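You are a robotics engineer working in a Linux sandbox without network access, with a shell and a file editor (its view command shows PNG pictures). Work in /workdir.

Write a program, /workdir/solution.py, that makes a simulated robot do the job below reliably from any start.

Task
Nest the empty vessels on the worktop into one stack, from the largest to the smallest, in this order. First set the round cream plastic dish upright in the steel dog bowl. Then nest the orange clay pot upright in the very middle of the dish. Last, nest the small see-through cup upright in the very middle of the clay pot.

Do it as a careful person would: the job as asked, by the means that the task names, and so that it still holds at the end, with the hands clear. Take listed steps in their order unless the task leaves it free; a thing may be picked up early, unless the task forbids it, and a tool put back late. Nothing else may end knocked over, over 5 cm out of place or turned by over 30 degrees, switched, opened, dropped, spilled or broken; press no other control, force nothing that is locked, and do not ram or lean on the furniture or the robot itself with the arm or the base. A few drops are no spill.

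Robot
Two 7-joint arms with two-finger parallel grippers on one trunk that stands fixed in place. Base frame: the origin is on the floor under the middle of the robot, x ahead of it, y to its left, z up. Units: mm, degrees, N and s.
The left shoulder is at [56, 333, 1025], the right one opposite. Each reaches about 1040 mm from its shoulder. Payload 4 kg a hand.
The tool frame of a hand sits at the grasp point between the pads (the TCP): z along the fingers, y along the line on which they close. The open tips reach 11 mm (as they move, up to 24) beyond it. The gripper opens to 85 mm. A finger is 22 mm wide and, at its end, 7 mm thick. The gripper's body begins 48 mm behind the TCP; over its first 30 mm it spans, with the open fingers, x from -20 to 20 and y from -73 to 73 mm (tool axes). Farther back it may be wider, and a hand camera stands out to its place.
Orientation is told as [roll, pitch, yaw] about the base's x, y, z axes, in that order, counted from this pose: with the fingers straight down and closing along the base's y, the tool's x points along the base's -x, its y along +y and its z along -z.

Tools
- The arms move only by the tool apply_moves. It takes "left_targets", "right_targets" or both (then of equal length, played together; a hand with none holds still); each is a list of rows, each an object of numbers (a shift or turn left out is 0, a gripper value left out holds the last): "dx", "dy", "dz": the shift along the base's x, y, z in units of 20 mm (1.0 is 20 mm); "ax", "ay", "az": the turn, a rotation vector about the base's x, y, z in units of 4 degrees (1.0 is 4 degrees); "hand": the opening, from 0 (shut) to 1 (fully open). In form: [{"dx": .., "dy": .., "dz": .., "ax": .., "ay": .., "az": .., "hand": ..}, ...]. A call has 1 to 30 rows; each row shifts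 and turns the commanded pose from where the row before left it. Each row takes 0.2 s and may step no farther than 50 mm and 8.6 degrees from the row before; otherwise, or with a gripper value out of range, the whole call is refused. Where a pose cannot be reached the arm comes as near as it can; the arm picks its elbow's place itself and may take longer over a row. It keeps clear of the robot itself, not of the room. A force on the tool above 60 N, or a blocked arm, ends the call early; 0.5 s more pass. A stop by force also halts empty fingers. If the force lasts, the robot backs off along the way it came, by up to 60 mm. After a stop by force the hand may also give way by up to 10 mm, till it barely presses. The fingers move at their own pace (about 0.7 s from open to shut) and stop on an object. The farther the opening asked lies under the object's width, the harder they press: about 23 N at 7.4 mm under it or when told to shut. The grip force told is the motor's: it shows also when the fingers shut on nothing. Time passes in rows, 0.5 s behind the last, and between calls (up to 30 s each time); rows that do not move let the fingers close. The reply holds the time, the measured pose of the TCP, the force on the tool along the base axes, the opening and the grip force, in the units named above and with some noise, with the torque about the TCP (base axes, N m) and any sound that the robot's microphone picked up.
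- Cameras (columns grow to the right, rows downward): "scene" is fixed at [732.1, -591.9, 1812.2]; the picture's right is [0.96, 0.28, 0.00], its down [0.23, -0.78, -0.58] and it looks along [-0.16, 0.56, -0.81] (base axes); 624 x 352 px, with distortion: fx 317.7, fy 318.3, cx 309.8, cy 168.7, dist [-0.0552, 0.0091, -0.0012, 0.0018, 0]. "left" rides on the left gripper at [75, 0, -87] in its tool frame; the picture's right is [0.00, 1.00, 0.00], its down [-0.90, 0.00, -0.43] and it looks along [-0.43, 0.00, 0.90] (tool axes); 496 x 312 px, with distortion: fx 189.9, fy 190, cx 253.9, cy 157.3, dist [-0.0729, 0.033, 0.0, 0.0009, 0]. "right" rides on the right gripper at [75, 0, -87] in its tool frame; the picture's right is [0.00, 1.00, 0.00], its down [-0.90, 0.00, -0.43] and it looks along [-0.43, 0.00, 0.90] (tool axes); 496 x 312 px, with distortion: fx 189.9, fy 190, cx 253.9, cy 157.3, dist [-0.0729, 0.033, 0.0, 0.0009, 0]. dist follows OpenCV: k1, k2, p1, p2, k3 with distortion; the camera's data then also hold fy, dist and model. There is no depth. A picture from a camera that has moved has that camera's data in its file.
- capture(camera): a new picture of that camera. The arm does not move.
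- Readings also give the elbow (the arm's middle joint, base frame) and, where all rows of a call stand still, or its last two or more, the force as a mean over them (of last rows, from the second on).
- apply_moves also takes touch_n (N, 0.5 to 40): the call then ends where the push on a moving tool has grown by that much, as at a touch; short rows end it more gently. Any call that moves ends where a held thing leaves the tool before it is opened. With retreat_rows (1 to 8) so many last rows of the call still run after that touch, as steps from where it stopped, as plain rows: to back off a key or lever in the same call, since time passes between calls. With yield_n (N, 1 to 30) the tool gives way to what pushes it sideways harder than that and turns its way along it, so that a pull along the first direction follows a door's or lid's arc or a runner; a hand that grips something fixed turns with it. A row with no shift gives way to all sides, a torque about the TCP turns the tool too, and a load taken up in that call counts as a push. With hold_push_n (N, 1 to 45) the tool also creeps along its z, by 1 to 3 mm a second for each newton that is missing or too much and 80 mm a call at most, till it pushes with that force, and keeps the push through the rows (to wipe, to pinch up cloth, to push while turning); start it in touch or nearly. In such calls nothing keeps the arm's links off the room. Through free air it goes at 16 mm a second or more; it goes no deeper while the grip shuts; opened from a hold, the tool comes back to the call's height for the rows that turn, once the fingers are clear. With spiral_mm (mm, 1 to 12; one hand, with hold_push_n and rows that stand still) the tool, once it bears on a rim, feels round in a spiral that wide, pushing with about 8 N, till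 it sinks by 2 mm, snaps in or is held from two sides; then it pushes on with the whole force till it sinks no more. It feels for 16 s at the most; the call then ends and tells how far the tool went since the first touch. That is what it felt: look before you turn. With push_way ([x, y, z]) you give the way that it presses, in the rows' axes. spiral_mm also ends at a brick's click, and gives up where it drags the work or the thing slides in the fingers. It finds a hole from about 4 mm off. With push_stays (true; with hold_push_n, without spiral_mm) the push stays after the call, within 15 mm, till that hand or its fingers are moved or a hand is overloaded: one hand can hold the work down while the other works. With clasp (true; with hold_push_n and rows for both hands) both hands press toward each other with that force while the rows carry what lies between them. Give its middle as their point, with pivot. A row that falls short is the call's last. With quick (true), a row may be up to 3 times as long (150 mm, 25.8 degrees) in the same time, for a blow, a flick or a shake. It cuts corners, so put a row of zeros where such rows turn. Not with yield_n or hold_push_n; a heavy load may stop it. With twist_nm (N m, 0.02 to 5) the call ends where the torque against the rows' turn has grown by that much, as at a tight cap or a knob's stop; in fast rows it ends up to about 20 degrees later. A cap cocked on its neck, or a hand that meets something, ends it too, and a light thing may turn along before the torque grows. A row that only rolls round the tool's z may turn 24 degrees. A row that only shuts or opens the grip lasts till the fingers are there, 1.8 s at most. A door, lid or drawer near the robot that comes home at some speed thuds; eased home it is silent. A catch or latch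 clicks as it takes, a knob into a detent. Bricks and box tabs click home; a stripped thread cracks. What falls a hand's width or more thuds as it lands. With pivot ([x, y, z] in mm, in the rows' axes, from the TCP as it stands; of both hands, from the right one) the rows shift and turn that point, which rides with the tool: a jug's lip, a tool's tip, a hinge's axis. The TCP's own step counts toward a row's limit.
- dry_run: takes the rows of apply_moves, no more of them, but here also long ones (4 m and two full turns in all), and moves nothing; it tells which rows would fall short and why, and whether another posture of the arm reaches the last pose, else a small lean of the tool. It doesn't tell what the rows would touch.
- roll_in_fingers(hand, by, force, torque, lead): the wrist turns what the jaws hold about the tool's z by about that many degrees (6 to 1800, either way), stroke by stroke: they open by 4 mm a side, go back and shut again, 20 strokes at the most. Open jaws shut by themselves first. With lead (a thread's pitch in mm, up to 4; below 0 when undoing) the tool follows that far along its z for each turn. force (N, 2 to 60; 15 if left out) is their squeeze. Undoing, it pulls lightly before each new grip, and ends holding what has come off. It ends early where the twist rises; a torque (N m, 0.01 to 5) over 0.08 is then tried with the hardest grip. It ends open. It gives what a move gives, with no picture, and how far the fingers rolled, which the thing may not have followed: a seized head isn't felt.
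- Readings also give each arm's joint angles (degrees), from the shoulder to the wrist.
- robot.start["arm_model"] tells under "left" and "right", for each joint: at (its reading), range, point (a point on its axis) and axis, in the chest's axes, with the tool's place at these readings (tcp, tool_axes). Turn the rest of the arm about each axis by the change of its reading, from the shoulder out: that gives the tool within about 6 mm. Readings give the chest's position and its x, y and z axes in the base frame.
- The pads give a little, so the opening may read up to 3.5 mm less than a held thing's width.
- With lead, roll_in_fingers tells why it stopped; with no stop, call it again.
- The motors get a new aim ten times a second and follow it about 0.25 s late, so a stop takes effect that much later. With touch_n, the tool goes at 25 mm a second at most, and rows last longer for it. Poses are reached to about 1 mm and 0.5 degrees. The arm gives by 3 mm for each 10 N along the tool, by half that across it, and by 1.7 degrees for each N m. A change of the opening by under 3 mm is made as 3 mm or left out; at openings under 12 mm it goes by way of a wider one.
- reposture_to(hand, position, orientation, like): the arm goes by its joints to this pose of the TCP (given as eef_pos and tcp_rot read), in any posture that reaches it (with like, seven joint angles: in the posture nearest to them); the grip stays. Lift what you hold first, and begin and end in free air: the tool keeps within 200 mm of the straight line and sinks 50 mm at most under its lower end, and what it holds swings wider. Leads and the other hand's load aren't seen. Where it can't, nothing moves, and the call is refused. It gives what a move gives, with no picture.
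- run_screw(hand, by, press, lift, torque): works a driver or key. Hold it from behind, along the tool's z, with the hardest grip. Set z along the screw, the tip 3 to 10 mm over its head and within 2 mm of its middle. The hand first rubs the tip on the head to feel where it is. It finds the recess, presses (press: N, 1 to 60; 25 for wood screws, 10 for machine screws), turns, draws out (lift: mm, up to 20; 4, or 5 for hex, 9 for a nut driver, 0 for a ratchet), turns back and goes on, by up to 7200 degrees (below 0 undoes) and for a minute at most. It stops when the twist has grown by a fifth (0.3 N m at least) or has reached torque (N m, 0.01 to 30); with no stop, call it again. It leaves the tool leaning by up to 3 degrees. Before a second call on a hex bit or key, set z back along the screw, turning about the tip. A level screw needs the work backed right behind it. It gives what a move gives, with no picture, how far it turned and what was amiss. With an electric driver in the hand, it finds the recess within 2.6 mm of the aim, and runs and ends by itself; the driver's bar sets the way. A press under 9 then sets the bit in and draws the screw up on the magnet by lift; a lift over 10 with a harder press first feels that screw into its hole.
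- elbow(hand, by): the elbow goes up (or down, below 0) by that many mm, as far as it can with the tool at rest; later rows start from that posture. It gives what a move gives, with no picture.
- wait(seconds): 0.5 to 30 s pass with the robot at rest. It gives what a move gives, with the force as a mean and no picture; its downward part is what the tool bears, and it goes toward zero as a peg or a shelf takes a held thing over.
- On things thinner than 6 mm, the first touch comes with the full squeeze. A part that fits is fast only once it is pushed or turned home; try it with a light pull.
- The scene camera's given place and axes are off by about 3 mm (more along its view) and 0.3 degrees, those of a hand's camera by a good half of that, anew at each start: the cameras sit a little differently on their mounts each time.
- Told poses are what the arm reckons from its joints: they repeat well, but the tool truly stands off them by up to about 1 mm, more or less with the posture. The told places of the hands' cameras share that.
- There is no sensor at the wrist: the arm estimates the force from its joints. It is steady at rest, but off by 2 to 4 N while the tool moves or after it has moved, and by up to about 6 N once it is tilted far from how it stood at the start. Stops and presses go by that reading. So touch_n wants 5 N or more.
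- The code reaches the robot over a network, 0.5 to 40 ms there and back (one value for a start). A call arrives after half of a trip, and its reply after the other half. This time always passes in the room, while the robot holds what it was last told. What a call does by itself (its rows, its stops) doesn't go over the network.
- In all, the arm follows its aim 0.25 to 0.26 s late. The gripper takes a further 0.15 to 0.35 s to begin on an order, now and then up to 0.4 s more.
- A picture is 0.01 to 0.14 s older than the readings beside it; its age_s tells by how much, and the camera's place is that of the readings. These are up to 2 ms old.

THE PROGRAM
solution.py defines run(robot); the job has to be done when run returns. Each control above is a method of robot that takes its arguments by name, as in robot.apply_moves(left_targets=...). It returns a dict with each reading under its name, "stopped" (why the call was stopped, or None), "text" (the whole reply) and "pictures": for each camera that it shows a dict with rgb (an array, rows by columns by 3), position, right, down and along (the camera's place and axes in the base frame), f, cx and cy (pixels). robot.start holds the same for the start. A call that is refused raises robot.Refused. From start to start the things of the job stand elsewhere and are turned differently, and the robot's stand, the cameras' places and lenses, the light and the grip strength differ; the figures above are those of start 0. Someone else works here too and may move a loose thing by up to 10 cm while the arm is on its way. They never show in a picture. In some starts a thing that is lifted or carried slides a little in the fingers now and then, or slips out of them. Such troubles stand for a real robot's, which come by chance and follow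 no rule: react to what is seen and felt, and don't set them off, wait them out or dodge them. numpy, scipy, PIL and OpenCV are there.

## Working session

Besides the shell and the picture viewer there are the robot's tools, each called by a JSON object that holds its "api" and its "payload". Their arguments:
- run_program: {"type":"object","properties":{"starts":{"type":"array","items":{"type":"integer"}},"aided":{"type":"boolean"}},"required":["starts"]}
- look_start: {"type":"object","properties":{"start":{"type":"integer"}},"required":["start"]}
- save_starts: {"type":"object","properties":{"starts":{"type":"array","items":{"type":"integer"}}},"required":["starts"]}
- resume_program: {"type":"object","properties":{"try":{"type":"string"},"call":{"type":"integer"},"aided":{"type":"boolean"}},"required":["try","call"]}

Start 0 reads:
time: 0.0
left_eef_pos: [381.1, 257.1, 1181.8]
left_tcp_rot: [0.1, 0.0, -0.1]
left_force: [0.0, 0.0, 0.0]
left_wrist_torque: [0.0, 0.0, 0.0]
left_width: 85.2
left_grip_force: 0.0
left_joint angles: [-50.8, 19.0, -90.2, 77.5, 19.6, 101.9, 144.9]
left_elbow: [134.0, 439.1, 1425.0]
right_eef_pos: [361.0, -105.7, 1206.6]
right_tcp_rot: [0.0, 0.0, -0.1]
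right_force: [0.0, 0.0, 0.0]
right_wrist_torque: [0.0, 0.0, 0.0]
right_width: 85.2
right_grip_force: 0.0
right_joint angles: [31.7, 9.9, -6.2, 66.1, 1.1, 104.1, 142.3]
right_elbow: [124.0, -297.0, 1438.9]
chest position: [0.2, 0.2, 1024.8]
chest axes: [[1.0, -0.0002, 0.0], [0.0002, 1.0, 0.0], [0.0, 0.0, 1.0]]
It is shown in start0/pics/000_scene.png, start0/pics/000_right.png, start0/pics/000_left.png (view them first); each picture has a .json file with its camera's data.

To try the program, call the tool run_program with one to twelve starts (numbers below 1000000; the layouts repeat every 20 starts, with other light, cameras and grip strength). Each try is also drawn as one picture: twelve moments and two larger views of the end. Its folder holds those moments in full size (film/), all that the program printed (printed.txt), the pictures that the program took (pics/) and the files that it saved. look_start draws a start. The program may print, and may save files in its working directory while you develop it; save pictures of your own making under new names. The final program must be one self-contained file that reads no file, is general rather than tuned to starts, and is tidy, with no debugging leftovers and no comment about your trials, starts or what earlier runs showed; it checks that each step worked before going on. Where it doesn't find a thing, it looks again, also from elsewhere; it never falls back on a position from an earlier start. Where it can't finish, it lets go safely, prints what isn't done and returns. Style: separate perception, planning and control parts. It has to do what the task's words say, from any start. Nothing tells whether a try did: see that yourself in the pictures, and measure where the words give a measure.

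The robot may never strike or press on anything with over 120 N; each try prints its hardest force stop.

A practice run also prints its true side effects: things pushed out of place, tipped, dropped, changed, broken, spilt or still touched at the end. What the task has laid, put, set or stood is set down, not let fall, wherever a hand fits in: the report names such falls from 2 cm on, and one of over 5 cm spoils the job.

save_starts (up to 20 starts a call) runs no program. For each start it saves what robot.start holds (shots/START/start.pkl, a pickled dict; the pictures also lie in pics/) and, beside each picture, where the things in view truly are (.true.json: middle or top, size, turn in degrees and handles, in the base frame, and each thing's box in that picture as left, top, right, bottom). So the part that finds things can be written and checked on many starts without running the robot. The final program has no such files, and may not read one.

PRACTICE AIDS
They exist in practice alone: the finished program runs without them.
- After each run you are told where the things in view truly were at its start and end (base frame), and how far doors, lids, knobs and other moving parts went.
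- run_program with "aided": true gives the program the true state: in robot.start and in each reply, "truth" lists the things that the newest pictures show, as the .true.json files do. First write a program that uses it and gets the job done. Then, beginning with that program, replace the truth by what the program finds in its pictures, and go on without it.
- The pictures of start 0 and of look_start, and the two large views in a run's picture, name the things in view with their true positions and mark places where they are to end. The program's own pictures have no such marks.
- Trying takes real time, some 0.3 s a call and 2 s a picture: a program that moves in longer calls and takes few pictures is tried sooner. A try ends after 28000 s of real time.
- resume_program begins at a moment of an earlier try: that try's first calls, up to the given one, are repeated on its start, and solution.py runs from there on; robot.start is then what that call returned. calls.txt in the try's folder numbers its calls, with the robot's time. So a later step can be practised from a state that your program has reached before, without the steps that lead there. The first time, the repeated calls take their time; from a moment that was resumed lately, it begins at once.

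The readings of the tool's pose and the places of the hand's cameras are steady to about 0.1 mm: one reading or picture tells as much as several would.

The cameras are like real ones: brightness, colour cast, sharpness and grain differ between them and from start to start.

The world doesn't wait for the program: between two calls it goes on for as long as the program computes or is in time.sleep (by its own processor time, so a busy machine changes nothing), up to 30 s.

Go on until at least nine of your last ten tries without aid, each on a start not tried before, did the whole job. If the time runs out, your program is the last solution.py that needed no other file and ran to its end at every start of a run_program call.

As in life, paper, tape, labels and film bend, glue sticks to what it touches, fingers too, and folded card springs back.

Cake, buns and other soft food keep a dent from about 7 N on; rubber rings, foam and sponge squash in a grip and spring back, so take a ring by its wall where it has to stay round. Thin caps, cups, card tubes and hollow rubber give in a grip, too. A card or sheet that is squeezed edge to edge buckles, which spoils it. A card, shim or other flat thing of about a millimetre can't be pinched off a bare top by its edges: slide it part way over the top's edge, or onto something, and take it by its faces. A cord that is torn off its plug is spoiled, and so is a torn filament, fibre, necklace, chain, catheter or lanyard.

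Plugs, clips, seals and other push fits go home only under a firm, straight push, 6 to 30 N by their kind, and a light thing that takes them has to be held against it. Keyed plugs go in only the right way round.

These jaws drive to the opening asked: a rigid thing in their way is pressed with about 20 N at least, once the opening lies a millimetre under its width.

```bash
cd /workdir; ls -laR . | head -50; cat start0/pics/*.json; nproc; free -g; python3 -c "import numpy, scipy, cv2, sys; print(numpy.__version__, scipy.__version__, cv2.__version__, sys.version)"
```

```text
.:
total 16
drwxr-xr-x  4 agent agent 4096 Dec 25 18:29 .
drwxr-xr-x 22 root  root  4096 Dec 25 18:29 ..
drwxr-xr-x  2 agent agent 4096 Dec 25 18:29 pics
drwxr-xr-x  3 agent agent 4096 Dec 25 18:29 start0

./pics:
total 8
drwxr-xr-x 2 agent agent 4096 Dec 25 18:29 .
drwxr-xr-x 4 agent agent 4096 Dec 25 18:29 ..

./start0:
total 12
drwxr-xr-x 3 agent agent 4096 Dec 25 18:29 .
drwxr-xr-x 4 agent agent 4096 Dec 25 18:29 ..
drwxr-xr-x 2 agent agent 4096 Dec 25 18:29 pics

./start0/pics:
total 812
drwxr-xr-x 2 agent agent   4096 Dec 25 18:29 .
drwxr-xr-x 3 agent agent   4096 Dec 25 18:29 ..
-rw-r--r-- 1 agent agent    264 Jan  1  1970 000_left.json
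-rw-r--r-- 1 agent agent 256262 Jan  1  1970 000_left.png
-rw-r--r-- 1 agent agent    263 Jan  1  1970 000_right.json
-rw-r--r-- 1 agent agent 225300 Jan  1  1970 000_right.png
-rw-r--r-- 1 agent agent    275 Jan  1  1970 000_scene.json
-rw-r--r-- 1 agent agent 322358 Jan  1  1970 000_scene.png
{"position": [306.6, 257.1, 1268.5], "right": [0.002, 1.0, 0.0016], "down": [0.9023, -0.0026, 0.431], "along": [0.431, 0.0005, -0.9023], "f": 189.9, "cx": 253.9, "cy": 157.3, "fy": 190.0, "dist": [-0.0729, 0.033, 0.0, 0.0009, 0], "model": "radial", "age_s": 0.041}{"position": [285.7, -105.2, 1294.4], "right": [0.001, 1.0, 0.0005], "down": [0.9026, -0.001, 0.4304], "along": [0.4304, 0.0, -0.9026], "f": 189.9, "cx": 253.9, "cy": 157.3, "fy": 190.0, "dist": [-0.0729, 0.033, 0.0, 0.0009, 0], "model": "radial", "age_s": 0.038}{"position": [732.1, -591.9, 1812.2], "right": [0.9604, 0.2785, 0.0], "down": [0.2262, -0.7801, -0.5833], "along": [-0.1624, 0.5603, -0.8122], "f": 317.7, "cx": 309.8, "cy": 168.7, "fy": 318.3, "dist": [-0.0552, 0.0091, -0.0012, 0.0018, 0], "model": "radial", "age_s": 0.059}2
               total        used        free      shared  buff/cache   available
Mem:               3           0           3           0           0           3
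Swap:              0           0           0
2.3.5 1.16.1 4.12.0 3.13.15 (main, Aug  5 2026, 12:25:43) [GCC 15.3.0]
```

View /workdir/start0/pics/000_scene.png

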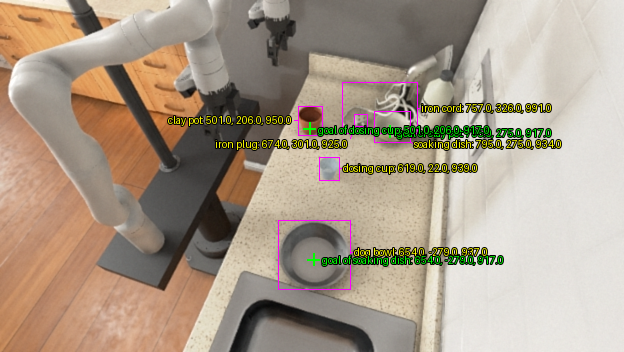

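View /workdir/start0/pics/000_right.png

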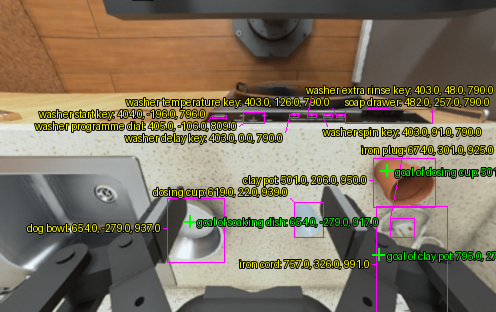

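View /workdir/start0/pics/000_left.png

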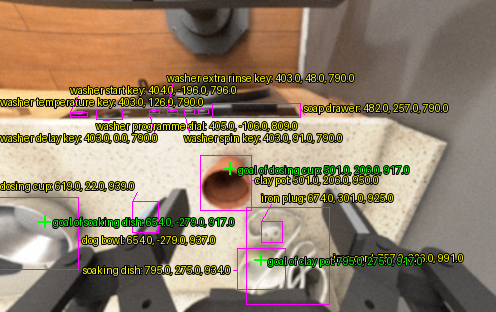

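{"api": "save_starts", "payload": {"starts": [0,1,2,3,4,5,6,7,8,9,10,11,12,13,14,15,16,17,18,19]}}

```text
shots/0: start.pkl, pics/000_scene.true.json, pics/000_right.true.json, pics/000_left.true.json
shots/1: start.pkl, pics/000_scene.true.json, pics/000_right.true.json, pics/000_left.true.json
shots/2: start.pkl, pics/000_scene.true.json, pics/000_right.true.json, pics/000_left.true.json
shots/3: start.pkl, pics/000_scene.true.json, pics/000_right.true.json, pics/000_left.true.json
shots/4: start.pkl, pics/000_scene.true.json, pics/000_right.true.json, pics/000_left.true.json
shots/5: start.pkl, pics/000_scene.true.json, pics/000_right.true.json, pics/000_left.true.json
shots/6: start.pkl, pics/000_scene.true.json, pics/000_right.true.json, pics/000_left.true.json
shots/7: start.pkl, pics/000_scene.true.json, pics/000_right.true.json, pics/000_left.true.json
shots/8: start.pkl, pics/000_scene.true.json, pics/000_right.true.json, pics/000_left.true.json
shots/9: start.pkl, pics/000_scene.true.json, pics/000_right.true.json, pics/000_left.true.json
shots/10: start.pkl, pics/000_scene.true.json, pics/000_right.true.json, pics/000_left.true.json
shots/11: start.pkl, pics/000_scene.true.json, pics/000_right.true.json, pics/000_left.true.json
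shots/12: start.pkl, pics/000_scene.true.json, pics/000_right.true.json, pics/000_left.true.json
shots/13: start.pkl, pics/000_scene.true.json, pics/000_right.true.json, pics/000_left.true.json
shots/14: start.pkl, pics/000_scene.true.json, pics/000_right.true.json, pics/000_left.true.json
shots/15: start.pkl, pics/000_scene.true.json, pics/000_right.true.json, pics/000_left.true.json
shots/16: start.pkl, pics/000_scene.true.json, pics/000_right.true.json, pics/000_left.true.json
shots/17: start.pkl, pics/000_scene.true.json, pics/000_right.true.json, pics/000_left.true.json
shots/18: start.pkl, pics/000_scene.true.json, pics/000_right.true.json, pics/000_left.true.json
shots/19: start.pkl, pics/000_scene.true.json, pics/000_right.true.json, pics/000_left.true.json
```

```bash
cd /workdir; ls -la shots/0 shots/0/pics; cat shots/0/pics/000_scene.true.json; echo; python3 -c "
import pickle
d=pickle.load(open('shots/0/start.pkl','rb'))
for k,v in d.items():
    if k=='pictures':
        for c,p in v.items():
            print(c,{kk:(vv if kk!='rgb' else vv.shape) for kk,vv in p.items()})
    else: print(k,repr(v))
"
```

```text
shots/0:
total 1568
drwxr-xr-x  3 agent agent    4096 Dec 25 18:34 .
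drwxr-xr-x 22 agent agent    4096 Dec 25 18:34 ..
drwxr-xr-x  2 agent agent    4096 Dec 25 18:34 pics
-rw-r--r--  1 agent agent 1592372 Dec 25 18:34 start.pkl

shots/0/pics:
total 776
drwxr-xr-x 2 agent agent   4096 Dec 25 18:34 .
drwxr-xr-x 3 agent agent   4096 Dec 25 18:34 ..
-rw-r--r-- 1 agent agent    264 Jan  1  1970 000_left.json
-rw-r--r-- 1 agent agent 237360 Jan  1  1970 000_left.png
-rw-r--r-- 1 agent agent   2608 Jan  1  1970 000_left.true.json
-rw-r--r-- 1 agent agent    263 Jan  1  1970 000_right.json
-rw-r--r-- 1 agent agent 203459 Jan  1  1970 000_right.png
-rw-r--r-- 1 agent agent   2584 Jan  1  1970 000_right.true.json
-rw-r--r-- 1 agent agent    275 Jan  1  1970 000_scene.json
-rw-r--r-- 1 agent agent 318877 Jan  1  1970 000_scene.png
-rw-r--r-- 1 agent agent   2409 Jan  1  1970 000_scene.true.json
{"time_s": 0.0, "things": [{"name": "soaking dish", "centre": [795.0, 275.0, 934.0], "size": [132.0, 126.0, 49.0], "yaw": -90.0, "tilt": 0, "foot_top_z": [910.0, 959.0], "box": [374, 111, 410, 142]}, {"name": "dog bowl", "centre": [654.0, -279.0, 937.0], "size": [200.0, 190.0, 55.0], "yaw": 101.0, "tilt": 0, "foot_top_z": [910.0, 965.0], "box": [278, 220, 350, 289]}, {"name": "clay pot", "centre": [501.0, 206.0, 950.0], "size": [90.0, 90.0, 81.0], "yaw": 62.0, "tilt": 0, "foot_top_z": [910.0, 991.0], "box": [298, 106, 322, 135]}, {"name": "dosing cup", "centre": [619.0, 22.0, 939.0], "size": [66.0, 66.0, 58.0], "yaw": -47.0, "tilt": 0, "foot_top_z": [910.0, 968.0], "box": [319, 157, 339, 180]}, {"name": "iron plug", "centre": [674.0, 301.0, 925.0], "size": [48.0, 44.0, 30.0], "yaw": -140.0, "tilt": 180, "foot_top_z": [910.0, 940.0], "box": [354, 114, 367, 126]}, {"name": "washer programme dial", "centre": [405.0, -106.0, 809.0], "handles": [[404.0, -106.0, 810.0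]], "moves": "turns", "axis": [0.98, 0.0, -0.22], "pivot": [411.0, -106.0, 808.0], "now": 0.0, "shut_open": [0.0, 315.0]}, {"name": "soap drawer", "centre": [482.0, 257.0, 790.0], "handles": [[391.0, 256.0, 769.0]], "moves": "slides", "axis": [-1.0, 0.0, 0.0], "now": 0.0, "shut_open": [0.0, 190.0]}, {"name": "washer temperature key", "centre": [403.0, 126.0, 790.0], "handles": [[401.0, 126.0, 790.0]], "moves": "slides", "axis": [0.98, 0.0, -0.22], "now": -0.0, "shut_open": [0.0, 2.0]}, {"name": "washer start key", "centre": [404.0, -196.0, 796.0], "handles": [[402.0, -196.0, 796.0]], "moves": "slides", "axis": [0.98, 0.0, -0.22], "now": -0.0, "shut_open": [0.0, 2.0]}, {"name": "washer spin key", "centre": [403.0, 91.0, 790.0], "handles": [[401.0, 91.0, 790.0]], "moves": "slides", "axis": [0.98, 0.0, -0.22], "now": -0.0, "shut_open": [0.0, 2.0]}, {"name": "iron cord", "centre": [757.0, 326.0, 991.0], "corners": [[859.0, 221.0, 1057.0], [765.0, 429.0, 986.0], [621.0, 335.0, 914.0], [650.0, 241.0, 914.0]], "top_z": 1089.0, "box": [342, 82, 417, 133]}, {"name": "washer delay key", "centre": [403.0, 0.0, 790.0], "handles": [[401.0, 0.0, 790.0]], "moves": "slides", "axis": [0.98, 0.0, -0.22], "now": -0.0, "shut_open": [0.0, 2.0]}, {"name": "washer extra rinse key", "centre": [403.0, 48.0, 790.0], "handles": [[401.0, 48.0, 790.0]], "moves": "slides", "axis": [0.98, 0.0, -0.22], "now": -0.0, "shut_open": [0.0, 2.0]}]}
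stopped None
text 'time: 0.0\nleft_eef_pos: [381.1, 257.1, 1181.8]\nleft_tcp_rot: [0.1, 0.0, -0.1]\nleft_force: [0.0, 0.0, 0.0]\nleft_wrist_torque: [0.0, 0.0, 0.0]\nleft_width: 85.2\nleft_grip_force: 0.0\nleft_joint angles: [-50.8, 19.0, -90.2, 77.5, 19.6, 101.9, 144.9]\nleft_elbow: [134.0, 439.1, 1425.0]\nright_eef_pos: [361.0, -105.7, 1206.6]\nright_tcp_rot: [0.0, 0.0, -0.1]\nright_force: [0.0, 0.0, 0.0]\nright_wrist_torque: [0.0, 0.0, 0.0]\nright_width: 85.2\nright_grip_force: 0.0\nright_joint angles: [31.7, 9.9, -6.2, 66.1, 1.1, 104.1, 142.3]\nright_elbow: [124.0, -297.0, 1438.9]\nchest position: [0.2, 0.2, 1024.8]\nchest axes: [[1.0, -0.0002, 0.0], [0.0002, 1.0, 0.0], [0.0, 0.0, 1.0]]'
time 0.0
left_eef_pos [381.1, 257.1, 1181.8]
left_tcp_rot [0.1, 0.0, -0.1]
left_force [0.0, 0.0, 0.0]
left_wrist_torque [0.0, 0.0, 0.0]
left_width 85.2
left_grip_force 0.0
left_joint angles [-50.8, 19.0, -90.2, 77.5, 19.6, 101.9, 144.9]
left_elbow [134.0, 439.1, 1425.0]
right_eef_pos [361.0, -105.7, 1206.6]
right_tcp_rot [0.0, 0.0, -0.1]
right_force [0.0, 0.0, 0.0]
right_wrist_torque [0.0, 0.0, 0.0]
right_width 85.2
right_grip_force 0.0
right_joint angles [31.7, 9.9, -6.2, 66.1, 1.1, 104.1, 142.3]
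right_elbow [124.0, -297.0, 1438.9]
chest position [0.2, 0.2, 1024.8]
chest axes [[1.0, -0.0002, 0.0], [0.0002, 1.0, 0.0], [0.0, 0.0, 1.0]]
scene {'position': array([ 732.1, -591.9, 1812.2]), 'right': array([0.9604, 0.2785, 0.    ]), 'down': array([ 0.2262, -0.7801, -0.5833]), 'along': array([-0.1624,  0.5603, -0.8122]), 'f': 317.7, 'cx': 309.8, 'cy': 168.7, 'fy': 318.3, 'dist': array([-0.0552,  0.0091, -0.0012,  0.0018,  0.    ]), 'model': 'radial', 'age_s': 0.059, 'rgb': (352, 624, 3)}
right {'position': array([ 285.7, -105.2, 1294.4]), 'right': array([1.e-03, 1.e+00, 5.e-04]), 'down': array([ 0.9026, -0.001 ,  0.4304]), 'along': array([ 0.4304,  0.    , -0.9026]), 'f': 189.9, 'cx': 253.9, 'cy': 157.3, 'fy': 190.0, 'dist': array([-0.0729,  0.033 ,  0.    ,  0.0009,  0.    ]), 'model': 'radial', 'age_s': 0.038, 'rgb': (312, 496, 3)}
left {'position': array([ 306.6,  257.1, 1268.5]), 'right': array([0.002 , 1.    , 0.0016]), 'down': array([ 0.9023, -0.0026,  0.431 ]), 'along': array([ 4.310e-01,  5.000e-04, -9.023e-01]), 'f': 189.9, 'cx': 253.9, 'cy': 157.3, 'fy': 190.0, 'dist': array([-0.0729,  0.033 ,  0.    ,  0.0009,  0.    ]), 'model': 'radial', 'age_s': 0.041, 'rgb': (312, 496, 3)}
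arm_model {'left': {'at': [-50.8, 19.04, -90.19, 77.53, 19.56, 101.89, 144.87], 'range': [[-175.0, 175.0], [-126.0, 126.0], [-175.0, 175.0], [2.0, 145.0], [-175.0, 175.0], [-117.0, 117.0], [-175.0, 175.0]], 'point': [[60.0, 330.0, -128.4], [55.8, 333.4, 0.0], [94.3, 390.6, 198.9], [133.8, 439.1, 399.8], [296.6, 316.7, 444.7], [381.1, 256.8, 466.4], [381.1, 256.9, 298.9]], 'axis': [[0.0, 0.0, -1.0], [-0.775, 0.632, 0.0], [0.2061, 0.2528, 0.9453], [0.6, 0.7305, -0.3262], [0.7993, -0.5648, 0.2051], [0.5769, 0.8169, 0.0015], [0.0001, 0.0018, -1.0]], 'slides': [False, False, False, False, False, False, False], 'tcp': [381.1, 257.2, 156.9], 'tool_axes': [[-1.0, 0.0018, -0.0001], [0.0018, 1.0, 0.0018], [0.0001, 0.0018, -1.0]]}, 'right': {'at': [31.71, 9.86, -6.23, 66.07, 1.05, 104.11, 142.34], 'range': [[-175.0, 175.0], [-126.0, 126.0], [-175.0, 175.0], [2.0, 145.0], [-175.0, 175.0], [-117.0, 117.0], [-175.0, 175.0]], 'point': [[60.0, -330.0, -128.4], [62.8, -334.6, 0.0], [96.8, -321.1, 207.3], [123.6, -297.1, 414.7], [279.9, -168.8, 465.6], [361.2, -106.0, 491.5], [361.0, -105.7, 324.0]], 'axis': [[0.0, 0.0, 1.0], [-0.5256, 0.8508, 0.0], [-0.1457, -0.09, -0.9852], [-0.6134, 0.7895, 0.0186], [-0.7686, -0.5914, -0.244], [-0.61, 0.7924, 0.0007], [0.0003, -0.0007, 1.0]], 'slides': [False, False, False, False, False, False, False], 'tcp': [361.0, -105.7, 182.0], 'tool_axes': [[-1.0, 0.0012, 0.0004], [0.0012, 1.0, 0.0007], [-0.0003, 0.0007, -1.0]]}}
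```

```bash
cd /workdir; cat > tab.py <<'E'
import json,pickle,glob,sys
import numpy as np
for s in range(20):
    th={}
    for c in ['left','right','scene']:
        for t in json.load(open(f'shots/{s}/pics/000_{c}.true.json'))['things']:
            th[t['name']]=t
    d=pickle.load(open(f'shots/{s}/start.pkl','rb'))
    p=d['pictures']['scene']
    print(s,'L',d['left_eef_pos'],d['left_tcp_rot'],'R',d['right_eef_pos'],d['right_tcp_rot'],'cam',p['position'],p['along'],p['f'],p['rgb'].shape,d['pictures']['left']['f'],d['pictures']['left']['rgb'].shape, d['chest position'])
    for n,t in th.items():
        if 'washer' in n or 'soap' in n: continue
        print('    ',n,t['centre'],t.get('size'),t.get('yaw'),t.get('tilt'),t.get('foot_top_z'),t.get('top_z',''))
E
python3 tab.py
python3 -c "
import cv2,numpy as np
for k in range(0,20,6):
    ims=[cv2.imread(f'shots/{s}/pics/000_scene.png') for s in range(k,min(20,k+6))]
    ims=[cv2.resize(i,(624,352)) for i in ims]
    while len(ims)<6: ims.append(ims[0]*0)
    cv2.imwrite(f'pics/m{k}.png',np.vstack([np.hstack(ims[i:i+2]) for i in (0,2,4)]))
"
```

```text
0 L [381.1, 257.1, 1181.8] [0.1, 0.0, -0.1] R [361.0, -105.7, 1206.6] [0.0, 0.0, -0.1] cam [ 732.1 -591.9 1812.2] [-0.1624  0.5603 -0.8122] 317.7 (352, 624, 3) 189.9 (312, 496, 3) [0.2, 0.2, 1024.8]
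     soaking dish [795.0, 275.0, 934.0] [132.0, 126.0, 49.0] -90.0 0 [910.0, 959.0] 
     dog bowl [654.0, -279.0, 937.0] [200.0, 190.0, 55.0] 101.0 0 [910.0, 965.0] 
     clay pot [501.0, 206.0, 950.0] [90.0, 90.0, 81.0] 62.0 0 [910.0, 991.0] 
     dosing cup [619.0, 22.0, 939.0] [66.0, 66.0, 58.0] -47.0 0 [910.0, 968.0] 
     iron plug [674.0, 301.0, 925.0] [48.0, 44.0, 30.0] -140.0 180 [910.0, 940.0] 
     iron cord [757.0, 326.0, 991.0] None None None None 1089.0
1 L [346.3, 146.5, 1181.8] [0.0, 0.0, 0.0] R [350.0, -137.6, 1209.0] [0.0, 0.0, 0.0] cam [ 571.5 -733.9 1658.2] [-0.1758  0.7112 -0.6807] 365.7 (352, 624, 3) 189.9 (312, 496, 3) [-0.0, 0.1, 1025.0]
     soaking dish [695.0, 225.0, 934.0] [132.0, 126.0, 49.0] -90.0 0 [910.0, 959.0] 
     dog bowl [415.0, -250.0, 937.0] [200.0, 190.0, 55.0] -57.0 0 [910.0, 965.0] 
     clay pot [353.0, 55.0, 950.0] [90.0, 90.0, 81.0] 37.0 0 [910.0, 991.0] 
     dosing cup [661.0, -206.0, 939.0] [66.0, 66.0, 58.0] -176.0 0 [910.0, 968.0] 
     iron plug [574.0, 251.0, 925.0] [48.0, 44.0, 30.0] -140.0 180 [910.0, 940.0] 
     iron cord [657.0, 276.0, 991.0] None None None None 1089.0
2 L [311.6, 211.1, 1205.2] [0.0, -0.1, 0.0] R [370.4, -65.2, 1181.5] [0.0, 0.0, 0.1] cam [ 781.5 -695.  1608.8] [-0.3123  0.7192 -0.6207] 369.3 (352, 624, 3) 189.9 (312, 496, 3) [0.0, 0.0, 1024.9]
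     soaking dish [795.0, 275.0, 934.0] [132.0, 126.0, 49.0] -90.0 0 [910.0, 959.0] 
     dog bowl [497.0, -232.0, 937.0] [200.0, 190.0, 55.0] -100.0 0 [910.0, 965.0] 
     clay pot [506.0, 159.0, 950.0] [90.0, 90.0, 81.0] 168.0 0 [910.0, 991.0] 
     dosing cup [700.0, 54.0, 939.0] [66.0, 66.0, 58.0] 87.0 0 [910.0, 968.0] 
3 L [294.7, 234.1, 1256.4] [0.0, 0.0, 0.0] R [364.9, -91.7, 1181.6] [0.0, 0.0, 0.0] cam [ 803.  -613.4 1575.4] [-0.3282  0.7402 -0.5869] 378.2 (352, 624, 3) 189.9 (312, 496, 3) [0.0, 0.1, 1024.7]
     soaking dish [795.0, 275.0, 934.0] [132.0, 126.0, 49.0] -90.0 0 [910.0, 959.0] 
     dog bowl [511.0, -113.0, 937.0] [200.0, 190.0, 55.0] -109.0 0 [910.0, 965.0] 
     clay pot [467.0, 216.0, 950.0] [90.0, 90.0, 81.0] -61.0 0 [910.0, 991.0] 
     dosing cup [773.0, 19.0, 939.0] [66.0, 66.0, 58.0] 114.0 0 [910.0, 968.0] 
4 L [322.2, 194.2, 1220.4] [0.0, 0.0, 0.0] R [364.1, -97.7, 1182.3] [0.0, -0.1, -0.1] cam [ 270.5 -664.6 1663.5] [ 0.285   0.7016 -0.6531] 364.8 (352, 624, 3) 189.9 (312, 496, 3) [-0.0, -0.1, 1024.9]
     soaking dish [695.0, 275.0, 934.0] [132.0, 126.0, 49.0] -90.0 0 [910.0, 959.0] 
     dog bowl [506.0, -251.0, 937.0] [200.0, 190.0, 55.0] -60.0 0 [910.0, 965.0] 
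     clay pot [558.0, 134.0, 950.0] [90.0, 90.0, 81.0] 98.0 0 [910.0, 991.0] 
     dosing cup [680.0, 55.0, 939.0] [66.0, 66.0, 58.0] 1.0 0 [910.0, 968.0] 
     iron plug [574.0, 301.0, 925.0] [48.0, 44.0, 30.0] -140.0 180 [910.0, 940.0] 
     iron cord [657.0, 326.0, 991.0] None None None None 1089.0
5 L [342.6, 155.2, 1221.4] [0.0, 0.0, 0.0] R [340.4, -159.7, 1181.6] [-0.2, 0.0, 0.2] cam [ 583.  -866.2 1555.5] [-0.0049  0.8251 -0.5649] 367.7 (352, 624, 3) 189.9 (312, 496, 3) [0.2, -0.1, 1024.9]
     soaking dish [795.0, 225.0, 934.0] [132.0, 126.0, 49.0] -90.0 0 [910.0, 959.0] 
     dog bowl [646.0, -315.0, 937.0] [200.0, 190.0, 55.0] 144.0 0 [910.0, 965.0] 
     clay pot [616.0, 19.0, 950.0] [90.0, 90.0, 81.0] 13.0 0 [910.0, 991.0] 
     dosing cup [670.0, -94.0, 939.0] [66.0, 66.0, 58.0] 152.0 0 [910.0, 968.0] 
6 L [328.1, 185.3, 1209.1] [0.0, 0.1, 0.2] R [346.1, -147.1, 1181.8] [-0.1, 0.0, 0.1] cam [ 569.7 -634.8 1721.6] [-0.0992  0.6546 -0.7495] 338.4 (352, 624, 3) 189.9 (312, 496, 3) [0.1, 0.1, 1024.9]
     soaking dish [745.0, 275.0, 934.0] [132.0, 126.0, 49.0] -90.0 0 [910.0, 959.0] 
     dog bowl [533.0, -252.0, 937.0] [200.0, 190.0, 55.0] 8.0 0 [910.0, 965.0] 
     clay pot [629.0, 75.0, 950.0] [90.0, 90.0, 81.0] -168.0 0 [910.0, 991.0] 
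     dosing cup [707.0, -136.0, 939.0] [66.0, 66.0, 58.0] -164.0 0 [910.0, 968.0] 
     iron plug [624.0, 301.0, 925.0] [48.0, 44.0, 30.0] -140.0 180 [910.0, 940.0] 
7 L [338.9, 163.4, 1221.8] [-0.1, 0.0, 0.1] R [347.8, -143.2, 1211.3] [0.0, 0.0, 0.0] cam [ 275.  -539.5 1713.4] [ 0.4374  0.5702 -0.6954] 390.3 (352, 624, 3) 189.9 (312, 496, 3) [0.1, -0.2, 1024.8]
     soaking dish [795.0, 225.0, 934.0] [132.0, 126.0, 49.0] -90.0 0 [910.0, 959.0] 
     dog bowl [646.0, -231.0, 937.0] [200.0, 190.0, 55.0] -11.0 0 [910.0, 965.0] 
     clay pot [694.0, 68.0, 950.0] [90.0, 90.0, 81.0] -80.0 0 [910.0, 991.0] 
     dosing cup [773.0, -45.0, 939.0] [66.0, 66.0, 58.0] -34.0 0 [910.0, 968.0] 
8 L [392.9, 240.2, 1181.9] [0.0, 0.0, 0.0] R [347.8, -141.7, 1181.5] [0.0, 0.1, 0.0] cam [ 739.3 -474.2 1791.7] [-0.2601  0.479  -0.8384] 389.3 (352, 624, 3) 189.9 (312, 496, 3) [0.0, 0.1, 1024.9]
     soaking dish [745.0, 225.0, 934.0] [132.0, 126.0, 49.0] -90.0 0 [910.0, 959.0] 
     dog bowl [483.0, -213.0, 937.0] [200.0, 190.0, 55.0] 9.0 0 [910.0, 965.0] 
     clay pot [589.0, 47.0, 950.0] [90.0, 90.0, 81.0] -180.0 0 [910.0, 991.0] 
     dosing cup [722.0, 23.0, 939.0] [66.0, 66.0, 58.0] -149.0 0 [910.0, 968.0] 
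     iron plug [624.0, 251.0, 925.0] [48.0, 44.0, 30.0] -140.0 180 [910.0, 940.0] 
     iron cord [707.0, 276.0, 991.0] None None None None 1089.0
9 L [330.4, 180.2, 1182.1] [0.0, 0.0, 0.0] R [349.8, -136.3, 1181.3] [0.1, 0.1, 0.0] cam [ 335.  -733.3 1527. ] [ 0.2036  0.8282 -0.5221] 411.5 (352, 624, 3) 189.9 (312, 496, 3) [0.0, 0.2, 1024.8]
     soaking dish [745.0, 225.0, 934.0] [132.0, 126.0, 49.0] -90.0 0 [910.0, 959.0] 
     dog bowl [469.0, -176.0, 937.0] [200.0, 190.0, 55.0] -37.0 0 [910.0, 965.0] 
     clay pot [524.0, 44.0, 950.0] [90.0, 90.0, 81.0] -54.0 0 [910.0, 991.0] 
     dosing cup [716.0, -225.0, 939.0] [66.0, 66.0, 58.0] 129.0 0 [910.0, 968.0] 
     iron plug [624.0, 251.0, 925.0] [48.0, 44.0, 30.0] -140.0 180 [910.0, 940.0] 
     iron cord [707.0, 276.0, 991.0] None None None None 1089.0
10 L [335.4, 171.1, 1181.8] [0.0, 0.0, 0.0] R [345.1, -149.6, 1182.0] [0.0, 0.0, 0.0] cam [ 406.1 -491.9 1845.9] [ 0.2363  0.5434 -0.8055] 389.0 (352, 624, 3) 189.9 (312, 496, 3) [0.0, 0.0, 1024.9]
     soaking dish [695.0, 275.0, 934.0] [132.0, 126.0, 49.0] -90.0 0 [910.0, 959.0] 
     dog bowl [645.0, -237.0, 937.0] [200.0, 190.0, 55.0] -177.0 0 [910.0, 965.0] 
     clay pot [573.0, -46.0, 950.0] [90.0, 90.0, 81.0] -14.0 0 [910.0, 991.0] 
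     dosing cup [565.0, 105.0, 939.0] [66.0, 66.0, 58.0] 161.0 0 [910.0, 968.0] 
     iron plug [574.0, 301.0, 925.0] [48.0, 44.0, 30.0] -140.0 180 [910.0, 940.0] 
     iron cord [657.0, 326.0, 991.0] None None None None 1089.0
11 L [372.6, 269.4, 1181.9] [-0.1, 0.0, 0.0] R [372.2, -55.4, 1181.7] [-0.1, 0.0, -0.1] cam [ 446.2 -559.5 1652.5] [ 0.0896  0.7382 -0.6686] 369.0 (352, 624, 3) 189.9 (312, 496, 3) [-0.0, -0.1, 1024.9]
     soaking dish [845.0, 325.0, 934.0] [132.0, 126.0, 49.0] -90.0 0 [910.0, 959.0] 
     dog bowl [547.0, -111.0, 937.0] [200.0, 190.0, 55.0] 99.0 0 [910.0, 965.0] 
     clay pot [546.0, 92.0, 950.0] [90.0, 90.0, 81.0] -151.0 0 [910.0, 991.0] 
     dosing cup [758.0, 113.0, 939.0] [66.0, 66.0, 58.0] 61.0 0 [910.0, 968.0] 
     iron plug [724.0, 351.0, 925.0] [48.0, 44.0, 30.0] -140.0 180 [910.0, 940.0] 
12 L [350.6, 135.8, 1181.7] [0.1, 0.0, -0.2] R [351.1, -133.7, 1206.7] [0.0, 0.1, 0.0] cam [ 231.9 -728.1 1641.1] [ 0.1992  0.7443 -0.6375] 362.8 (352, 624, 3) 189.9 (312, 496, 3) [-0.1, -0.1, 1024.9]
     soaking dish [695.0, 225.0, 934.0] [132.0, 126.0, 49.0] -90.0 0 [910.0, 959.0] 
     dog bowl [423.0, -302.0, 937.0] [200.0, 190.0, 55.0] -96.0 0 [910.0, 965.0] 
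     clay pot [567.0, 0.0, 950.0] [90.0, 90.0, 81.0] 0.0 0 [910.0, 991.0] 
     dosing cup [667.0, 33.0, 939.0] [66.0, 66.0, 58.0] -22.0 0 [910.0, 968.0] 
     iron plug [574.0, 251.0, 925.0] [48.0, 44.0, 30.0] -140.0 180 [910.0, 940.0] 
     iron cord [657.0, 276.0, 991.0] None None None None 1089.0
13 L [395.9, 233.7, 1182.4] [0.0, 0.0, 0.0] R [370.1, -69.7, 1182.0] [-0.3, -0.1, 0.2] cam [ 380.9 -739.5 1712.7] [ 0.1176  0.7107 -0.6936] 354.5 (352, 624, 3) 189.9 (312, 496, 3) [0.2, 0.1, 1024.7]
     soaking dish [795.0, 225.0, 934.0] [132.0, 126.0, 49.0] -90.0 0 [910.0, 959.0] 
     dog bowl [559.0, -307.0, 937.0] [200.0, 190.0, 55.0] -121.0 0 [910.0, 965.0] 
     clay pot [464.0, 168.0, 950.0] [90.0, 90.0, 81.0] 26.0 0 [910.0, 991.0] 
     dosing cup [686.0, 14.0, 939.0] [66.0, 66.0, 58.0] 0.0 0 [910.0, 968.0] 
     iron plug [674.0, 252.0, 925.0] [48.0, 44.0, 30.0] -140.0 180 [910.0, 940.0] 
     iron cord [757.0, 277.0, 991.0] None None None None 1089.0
14 L [327.4, 184.9, 1241.9] [0.0, -0.1, 0.0] R [350.3, -138.7, 1182.1] [0.0, -0.1, 0.0] cam [ 604.3 -565.8 1742.7] [-0.1766  0.6125 -0.7705] 411.7 (352, 624, 3) 189.9 (312, 496, 3) [-0.1, -0.1, 1024.9]
     soaking dish [745.0, 225.0, 934.0] [132.0, 126.0, 49.0] -90.0 0 [910.0, 959.0] 
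     dog bowl [423.0, -175.0, 937.0] [200.0, 190.0, 55.0] 89.0 0 [910.0, 965.0] 
     clay pot [400.0, 25.0, 950.0] [90.0, 90.0, 81.0] 151.0 0 [910.0, 991.0] 
     dosing cup [577.0, 65.0, 939.0] [66.0, 66.0, 58.0] -30.0 0 [910.0, 968.0] 
     iron plug [624.0, 251.0, 925.0] [48.0, 44.0, 30.0] -140.0 180 [910.0, 940.0] 
15 L [334.0, 172.0, 1204.9] [0.0, 0.1, -0.3] R [370.0, -68.2, 1181.8] [0.0, -0.1, 0.0] cam [ 326.9 -764.2 1537.8] [ 0.2061  0.8229 -0.5294] 407.2 (352, 624, 3) 189.9 (312, 496, 3) [-0.0, 0.1, 1024.8]
     soaking dish [695.0, 225.0, 934.0] [132.0, 126.0, 49.0] -90.0 0 [910.0, 959.0] 
     dog bowl [536.0, -227.0, 937.0] [200.0, 190.0, 55.0] -41.0 0 [910.0, 965.0] 
     clay pot [500.0, 84.0, 950.0] [90.0, 90.0, 81.0] 112.0 0 [910.0, 991.0] 
     dosing cup [677.0, 15.0, 939.0] [66.0, 66.0, 58.0] -161.0 0 [910.0, 968.0] 
     iron plug [574.0, 252.0, 925.0] [48.0, 44.0, 30.0] -140.0 180 [910.0, 940.0] 
     iron cord [657.0, 277.0, 991.0] None None None None 1089.0
16 L [340.5, 158.4, 1206.6] [-0.1, 0.0, 0.0] R [362.1, -104.3, 1181.8] [0.0, 0.1, 0.0] cam [ 779.2 -883.3 1932.9] [-0.2196  0.6592 -0.7191] 466.3 (352, 624, 3) 189.9 (312, 496, 3) [0.1, -0.1, 1024.9]
     soaking dish [745.0, 225.0, 934.0] [132.0, 126.0, 49.0] -90.0 0 [910.0, 959.0] 
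     dog bowl [575.0, -218.0, 937.0] [200.0, 190.0, 55.0] 75.0 0 [910.0, 965.0] 
     clay pot [398.0, 24.0, 950.0] [90.0, 90.0, 81.0] 86.0 0 [910.0, 991.0] 
     dosing cup [638.0, 102.0, 939.0] [66.0, 66.0, 58.0] 81.0 0 [910.0, 968.0] 
     iron plug [624.0, 251.0, 925.0] [48.0, 44.0, 30.0] -140.0 180 [910.0, 940.0] 
     iron cord [707.0, 276.0, 991.0] None None None None 1089.0
17 L [366.1, 278.8, 1182.0] [0.0, 0.0, 0.0] R [369.2, -69.2, 1182.3] [0.0, 0.0, 0.0] cam [ 476.5 -690.3 1755.8] [ 0.0616  0.6965 -0.7149] 389.0 (352, 624, 3) 189.9 (312, 496, 3) [0.0, 0.0, 1024.6]
     soaking dish [745.0, 225.0, 934.0] [132.0, 126.0, 49.0] -90.0 0 [910.0, 959.0] 
     dog bowl [673.0, -217.0, 937.0] [200.0, 190.0, 55.0] 116.0 0 [910.0, 965.0] 
     clay pot [459.0, 196.0, 950.0] [90.0, 90.0, 81.0] 84.0 0 [910.0, 991.0] 
     dosing cup [521.0, 51.0, 939.0] [66.0, 66.0, 58.0] -171.0 0 [910.0, 968.0] 
     iron plug [624.0, 252.0, 925.0] [48.0, 44.0, 30.0] -140.0 180 [910.0, 940.0] 
     iron cord [707.0, 277.0, 991.0] None None None None 1089.0
18 L [317.2, 201.9, 1251.0] [0.0, 0.0, 0.0] R [364.1, -95.6, 1182.0] [0.0, 0.0, 0.0] cam [ 473.5 -701.7 1703.6] [-0.0997  0.6912 -0.7157] 341.1 (352, 624, 3) 189.9 (312, 496, 3) [-0.3, -0.2, 1024.8]
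     soaking dish [695.0, 275.0, 934.0] [132.0, 126.0, 49.0] -90.0 0 [910.0, 959.0] 
     dog bowl [401.0, -258.0, 937.0] [200.0, 190.0, 55.0] 153.0 0 [910.0, 965.0] 
     clay pot [439.0, 17.0, 950.0] [90.0, 90.0, 81.0] 17.0 0 [910.0, 991.0] 
     dosing cup [591.0, 61.0, 939.0] [66.0, 66.0, 58.0] -122.0 0 [910.0, 968.0] 
     iron plug [574.0, 301.0, 925.0] [48.0, 44.0, 30.0] -140.0 180 [910.0, 940.0] 
     iron cord [657.0, 326.0, 991.0] None None None None 1089.0
19 L [316.7, 202.9, 1249.4] [0.0, 0.0, -0.1] R [359.8, -108.8, 1181.9] [0.0, 0.0, 0.0] cam [ 599.3 -844.9 1643.3] [-0.1425  0.7646 -0.6285] 364.3 (352, 624, 3) 189.9 (312, 496, 3) [0.1, 0.0, 1024.9]
     soaking dish [695.0, 275.0, 934.0] [132.0, 126.0, 49.0] -90.0 0 [910.0, 959.0] 
     dog bowl [630.0, -279.0, 937.0] [200.0, 190.0, 55.0] -154.0 0 [910.0, 965.0] 
     clay pot [348.0, 88.0, 950.0] [90.0, 90.0, 81.0] -33.0 0 [910.0, 991.0] 
     dosing cup [663.0, 57.0, 939.0] [66.0, 66.0, 58.0] -46.0 0 [910.0, 968.0] 
     iron plug [574.0, 301.0, 925.0] [48.0, 44.0, 30.0] -140.0 180 [910.0, 940.0] 
     iron cord [657.0, 326.0, 991.0] None None None None 1089.0
```

View /workdir/pics/m0.png

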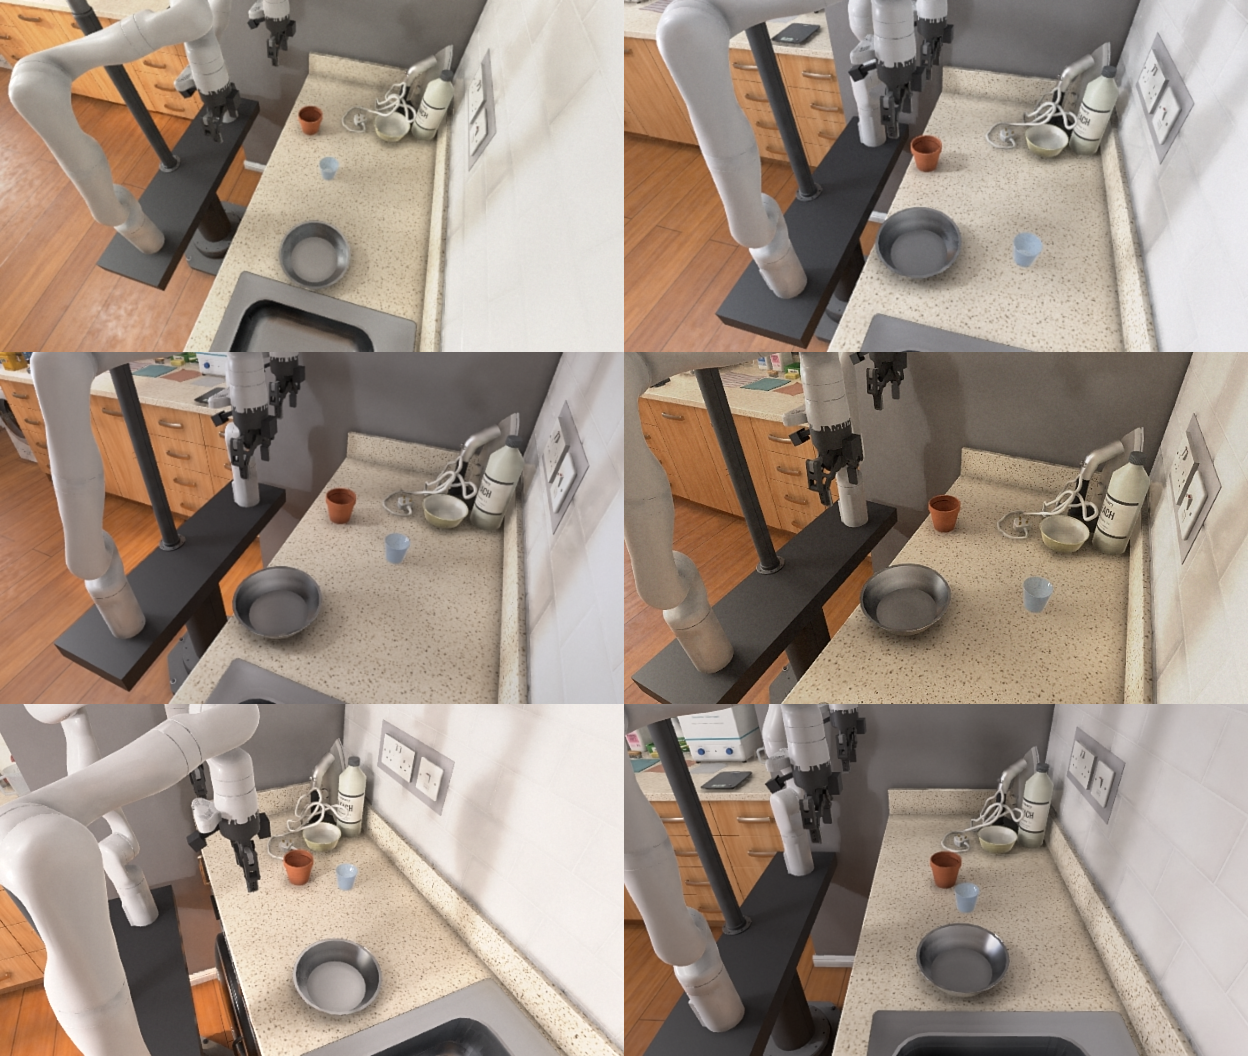

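View /workdir/pics/m6.png

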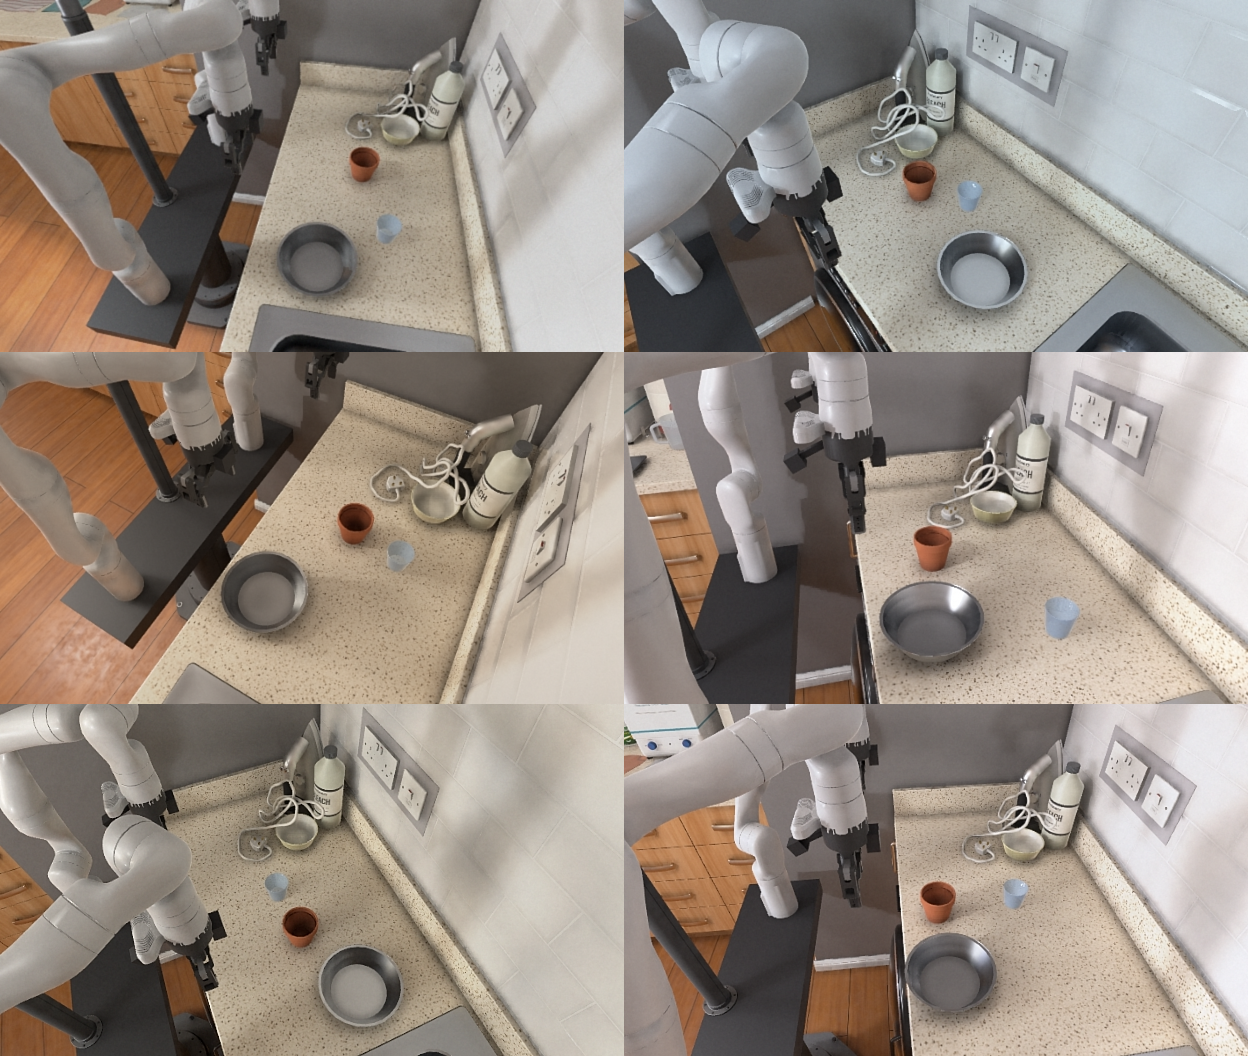

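View /workdir/pics/m12.png

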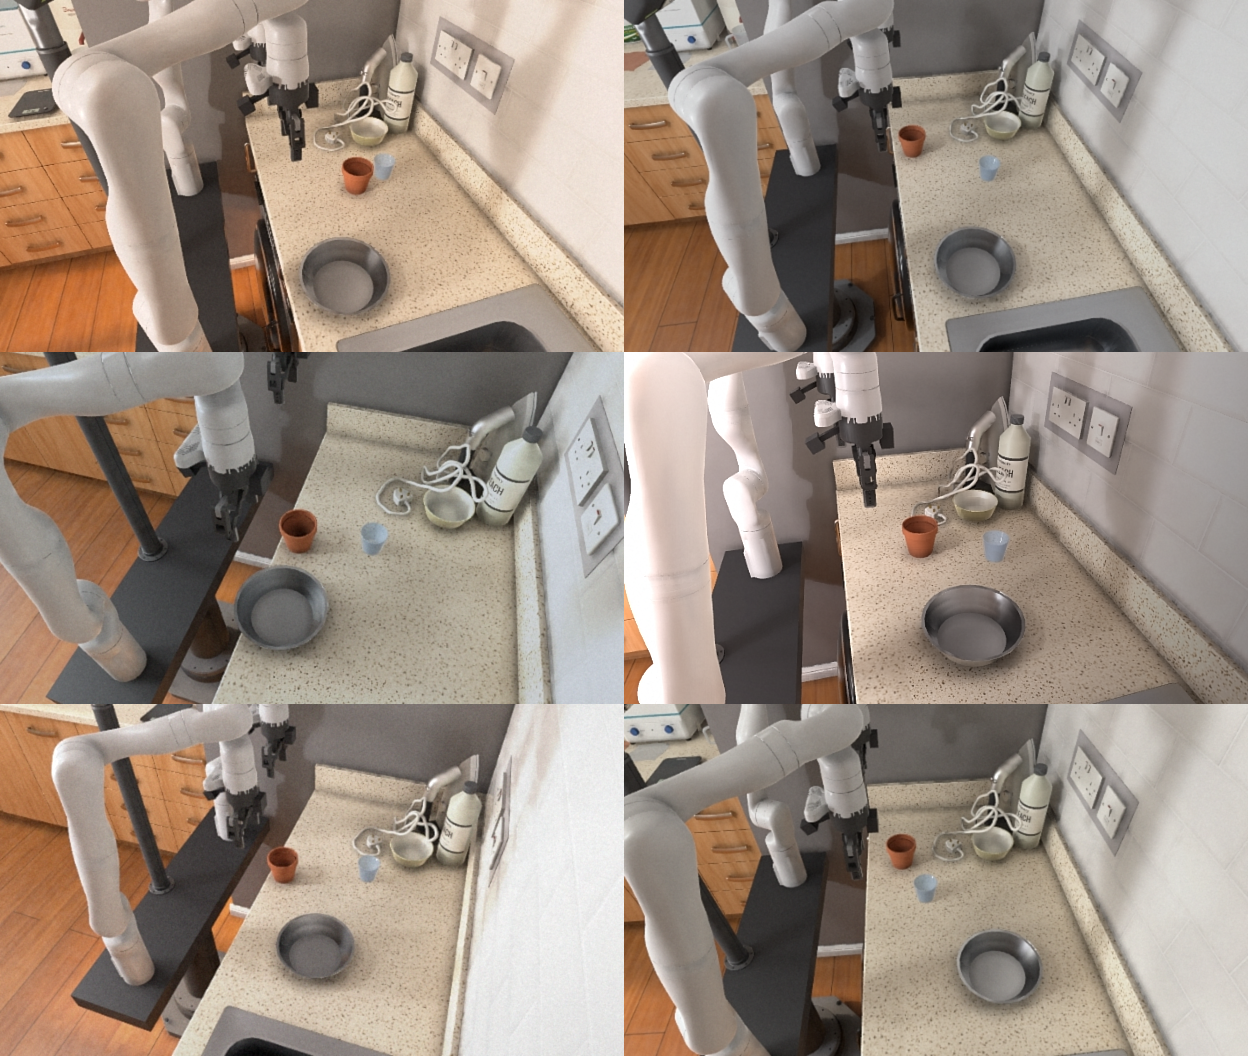

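```bash
cd /workdir; python3 -c "
import cv2,numpy as np,json
ims=[]
for s in [3,7,9,14,8,10]:
    im=cv2.imread(f'shots/{s}/pics/000_scene.png')
    t=[t for t in json.load(open(f'shots/{s}/pics/000_scene.true.json'))['things'] if t['name']=='soaking dish'][0]
    b=t['box'];cx=(b[0]+b[2])//2;cy=(b[1]+b[3])//2
    im=cv2.copyMakeBorder(im,100,100,100,100,0)
    ims.append(cv2.resize(im[cy+100-100:cy+100+45,cx+100-75:cx+100+70],None,fx=3,fy=3,interpolation=cv2.INTER_CUBIC))
cv2.imwrite('pics/z.png',np.vstack([np.hstack(ims[:3]),np.hstack(ims[3:])]))
"
```

```text
(no output)
```

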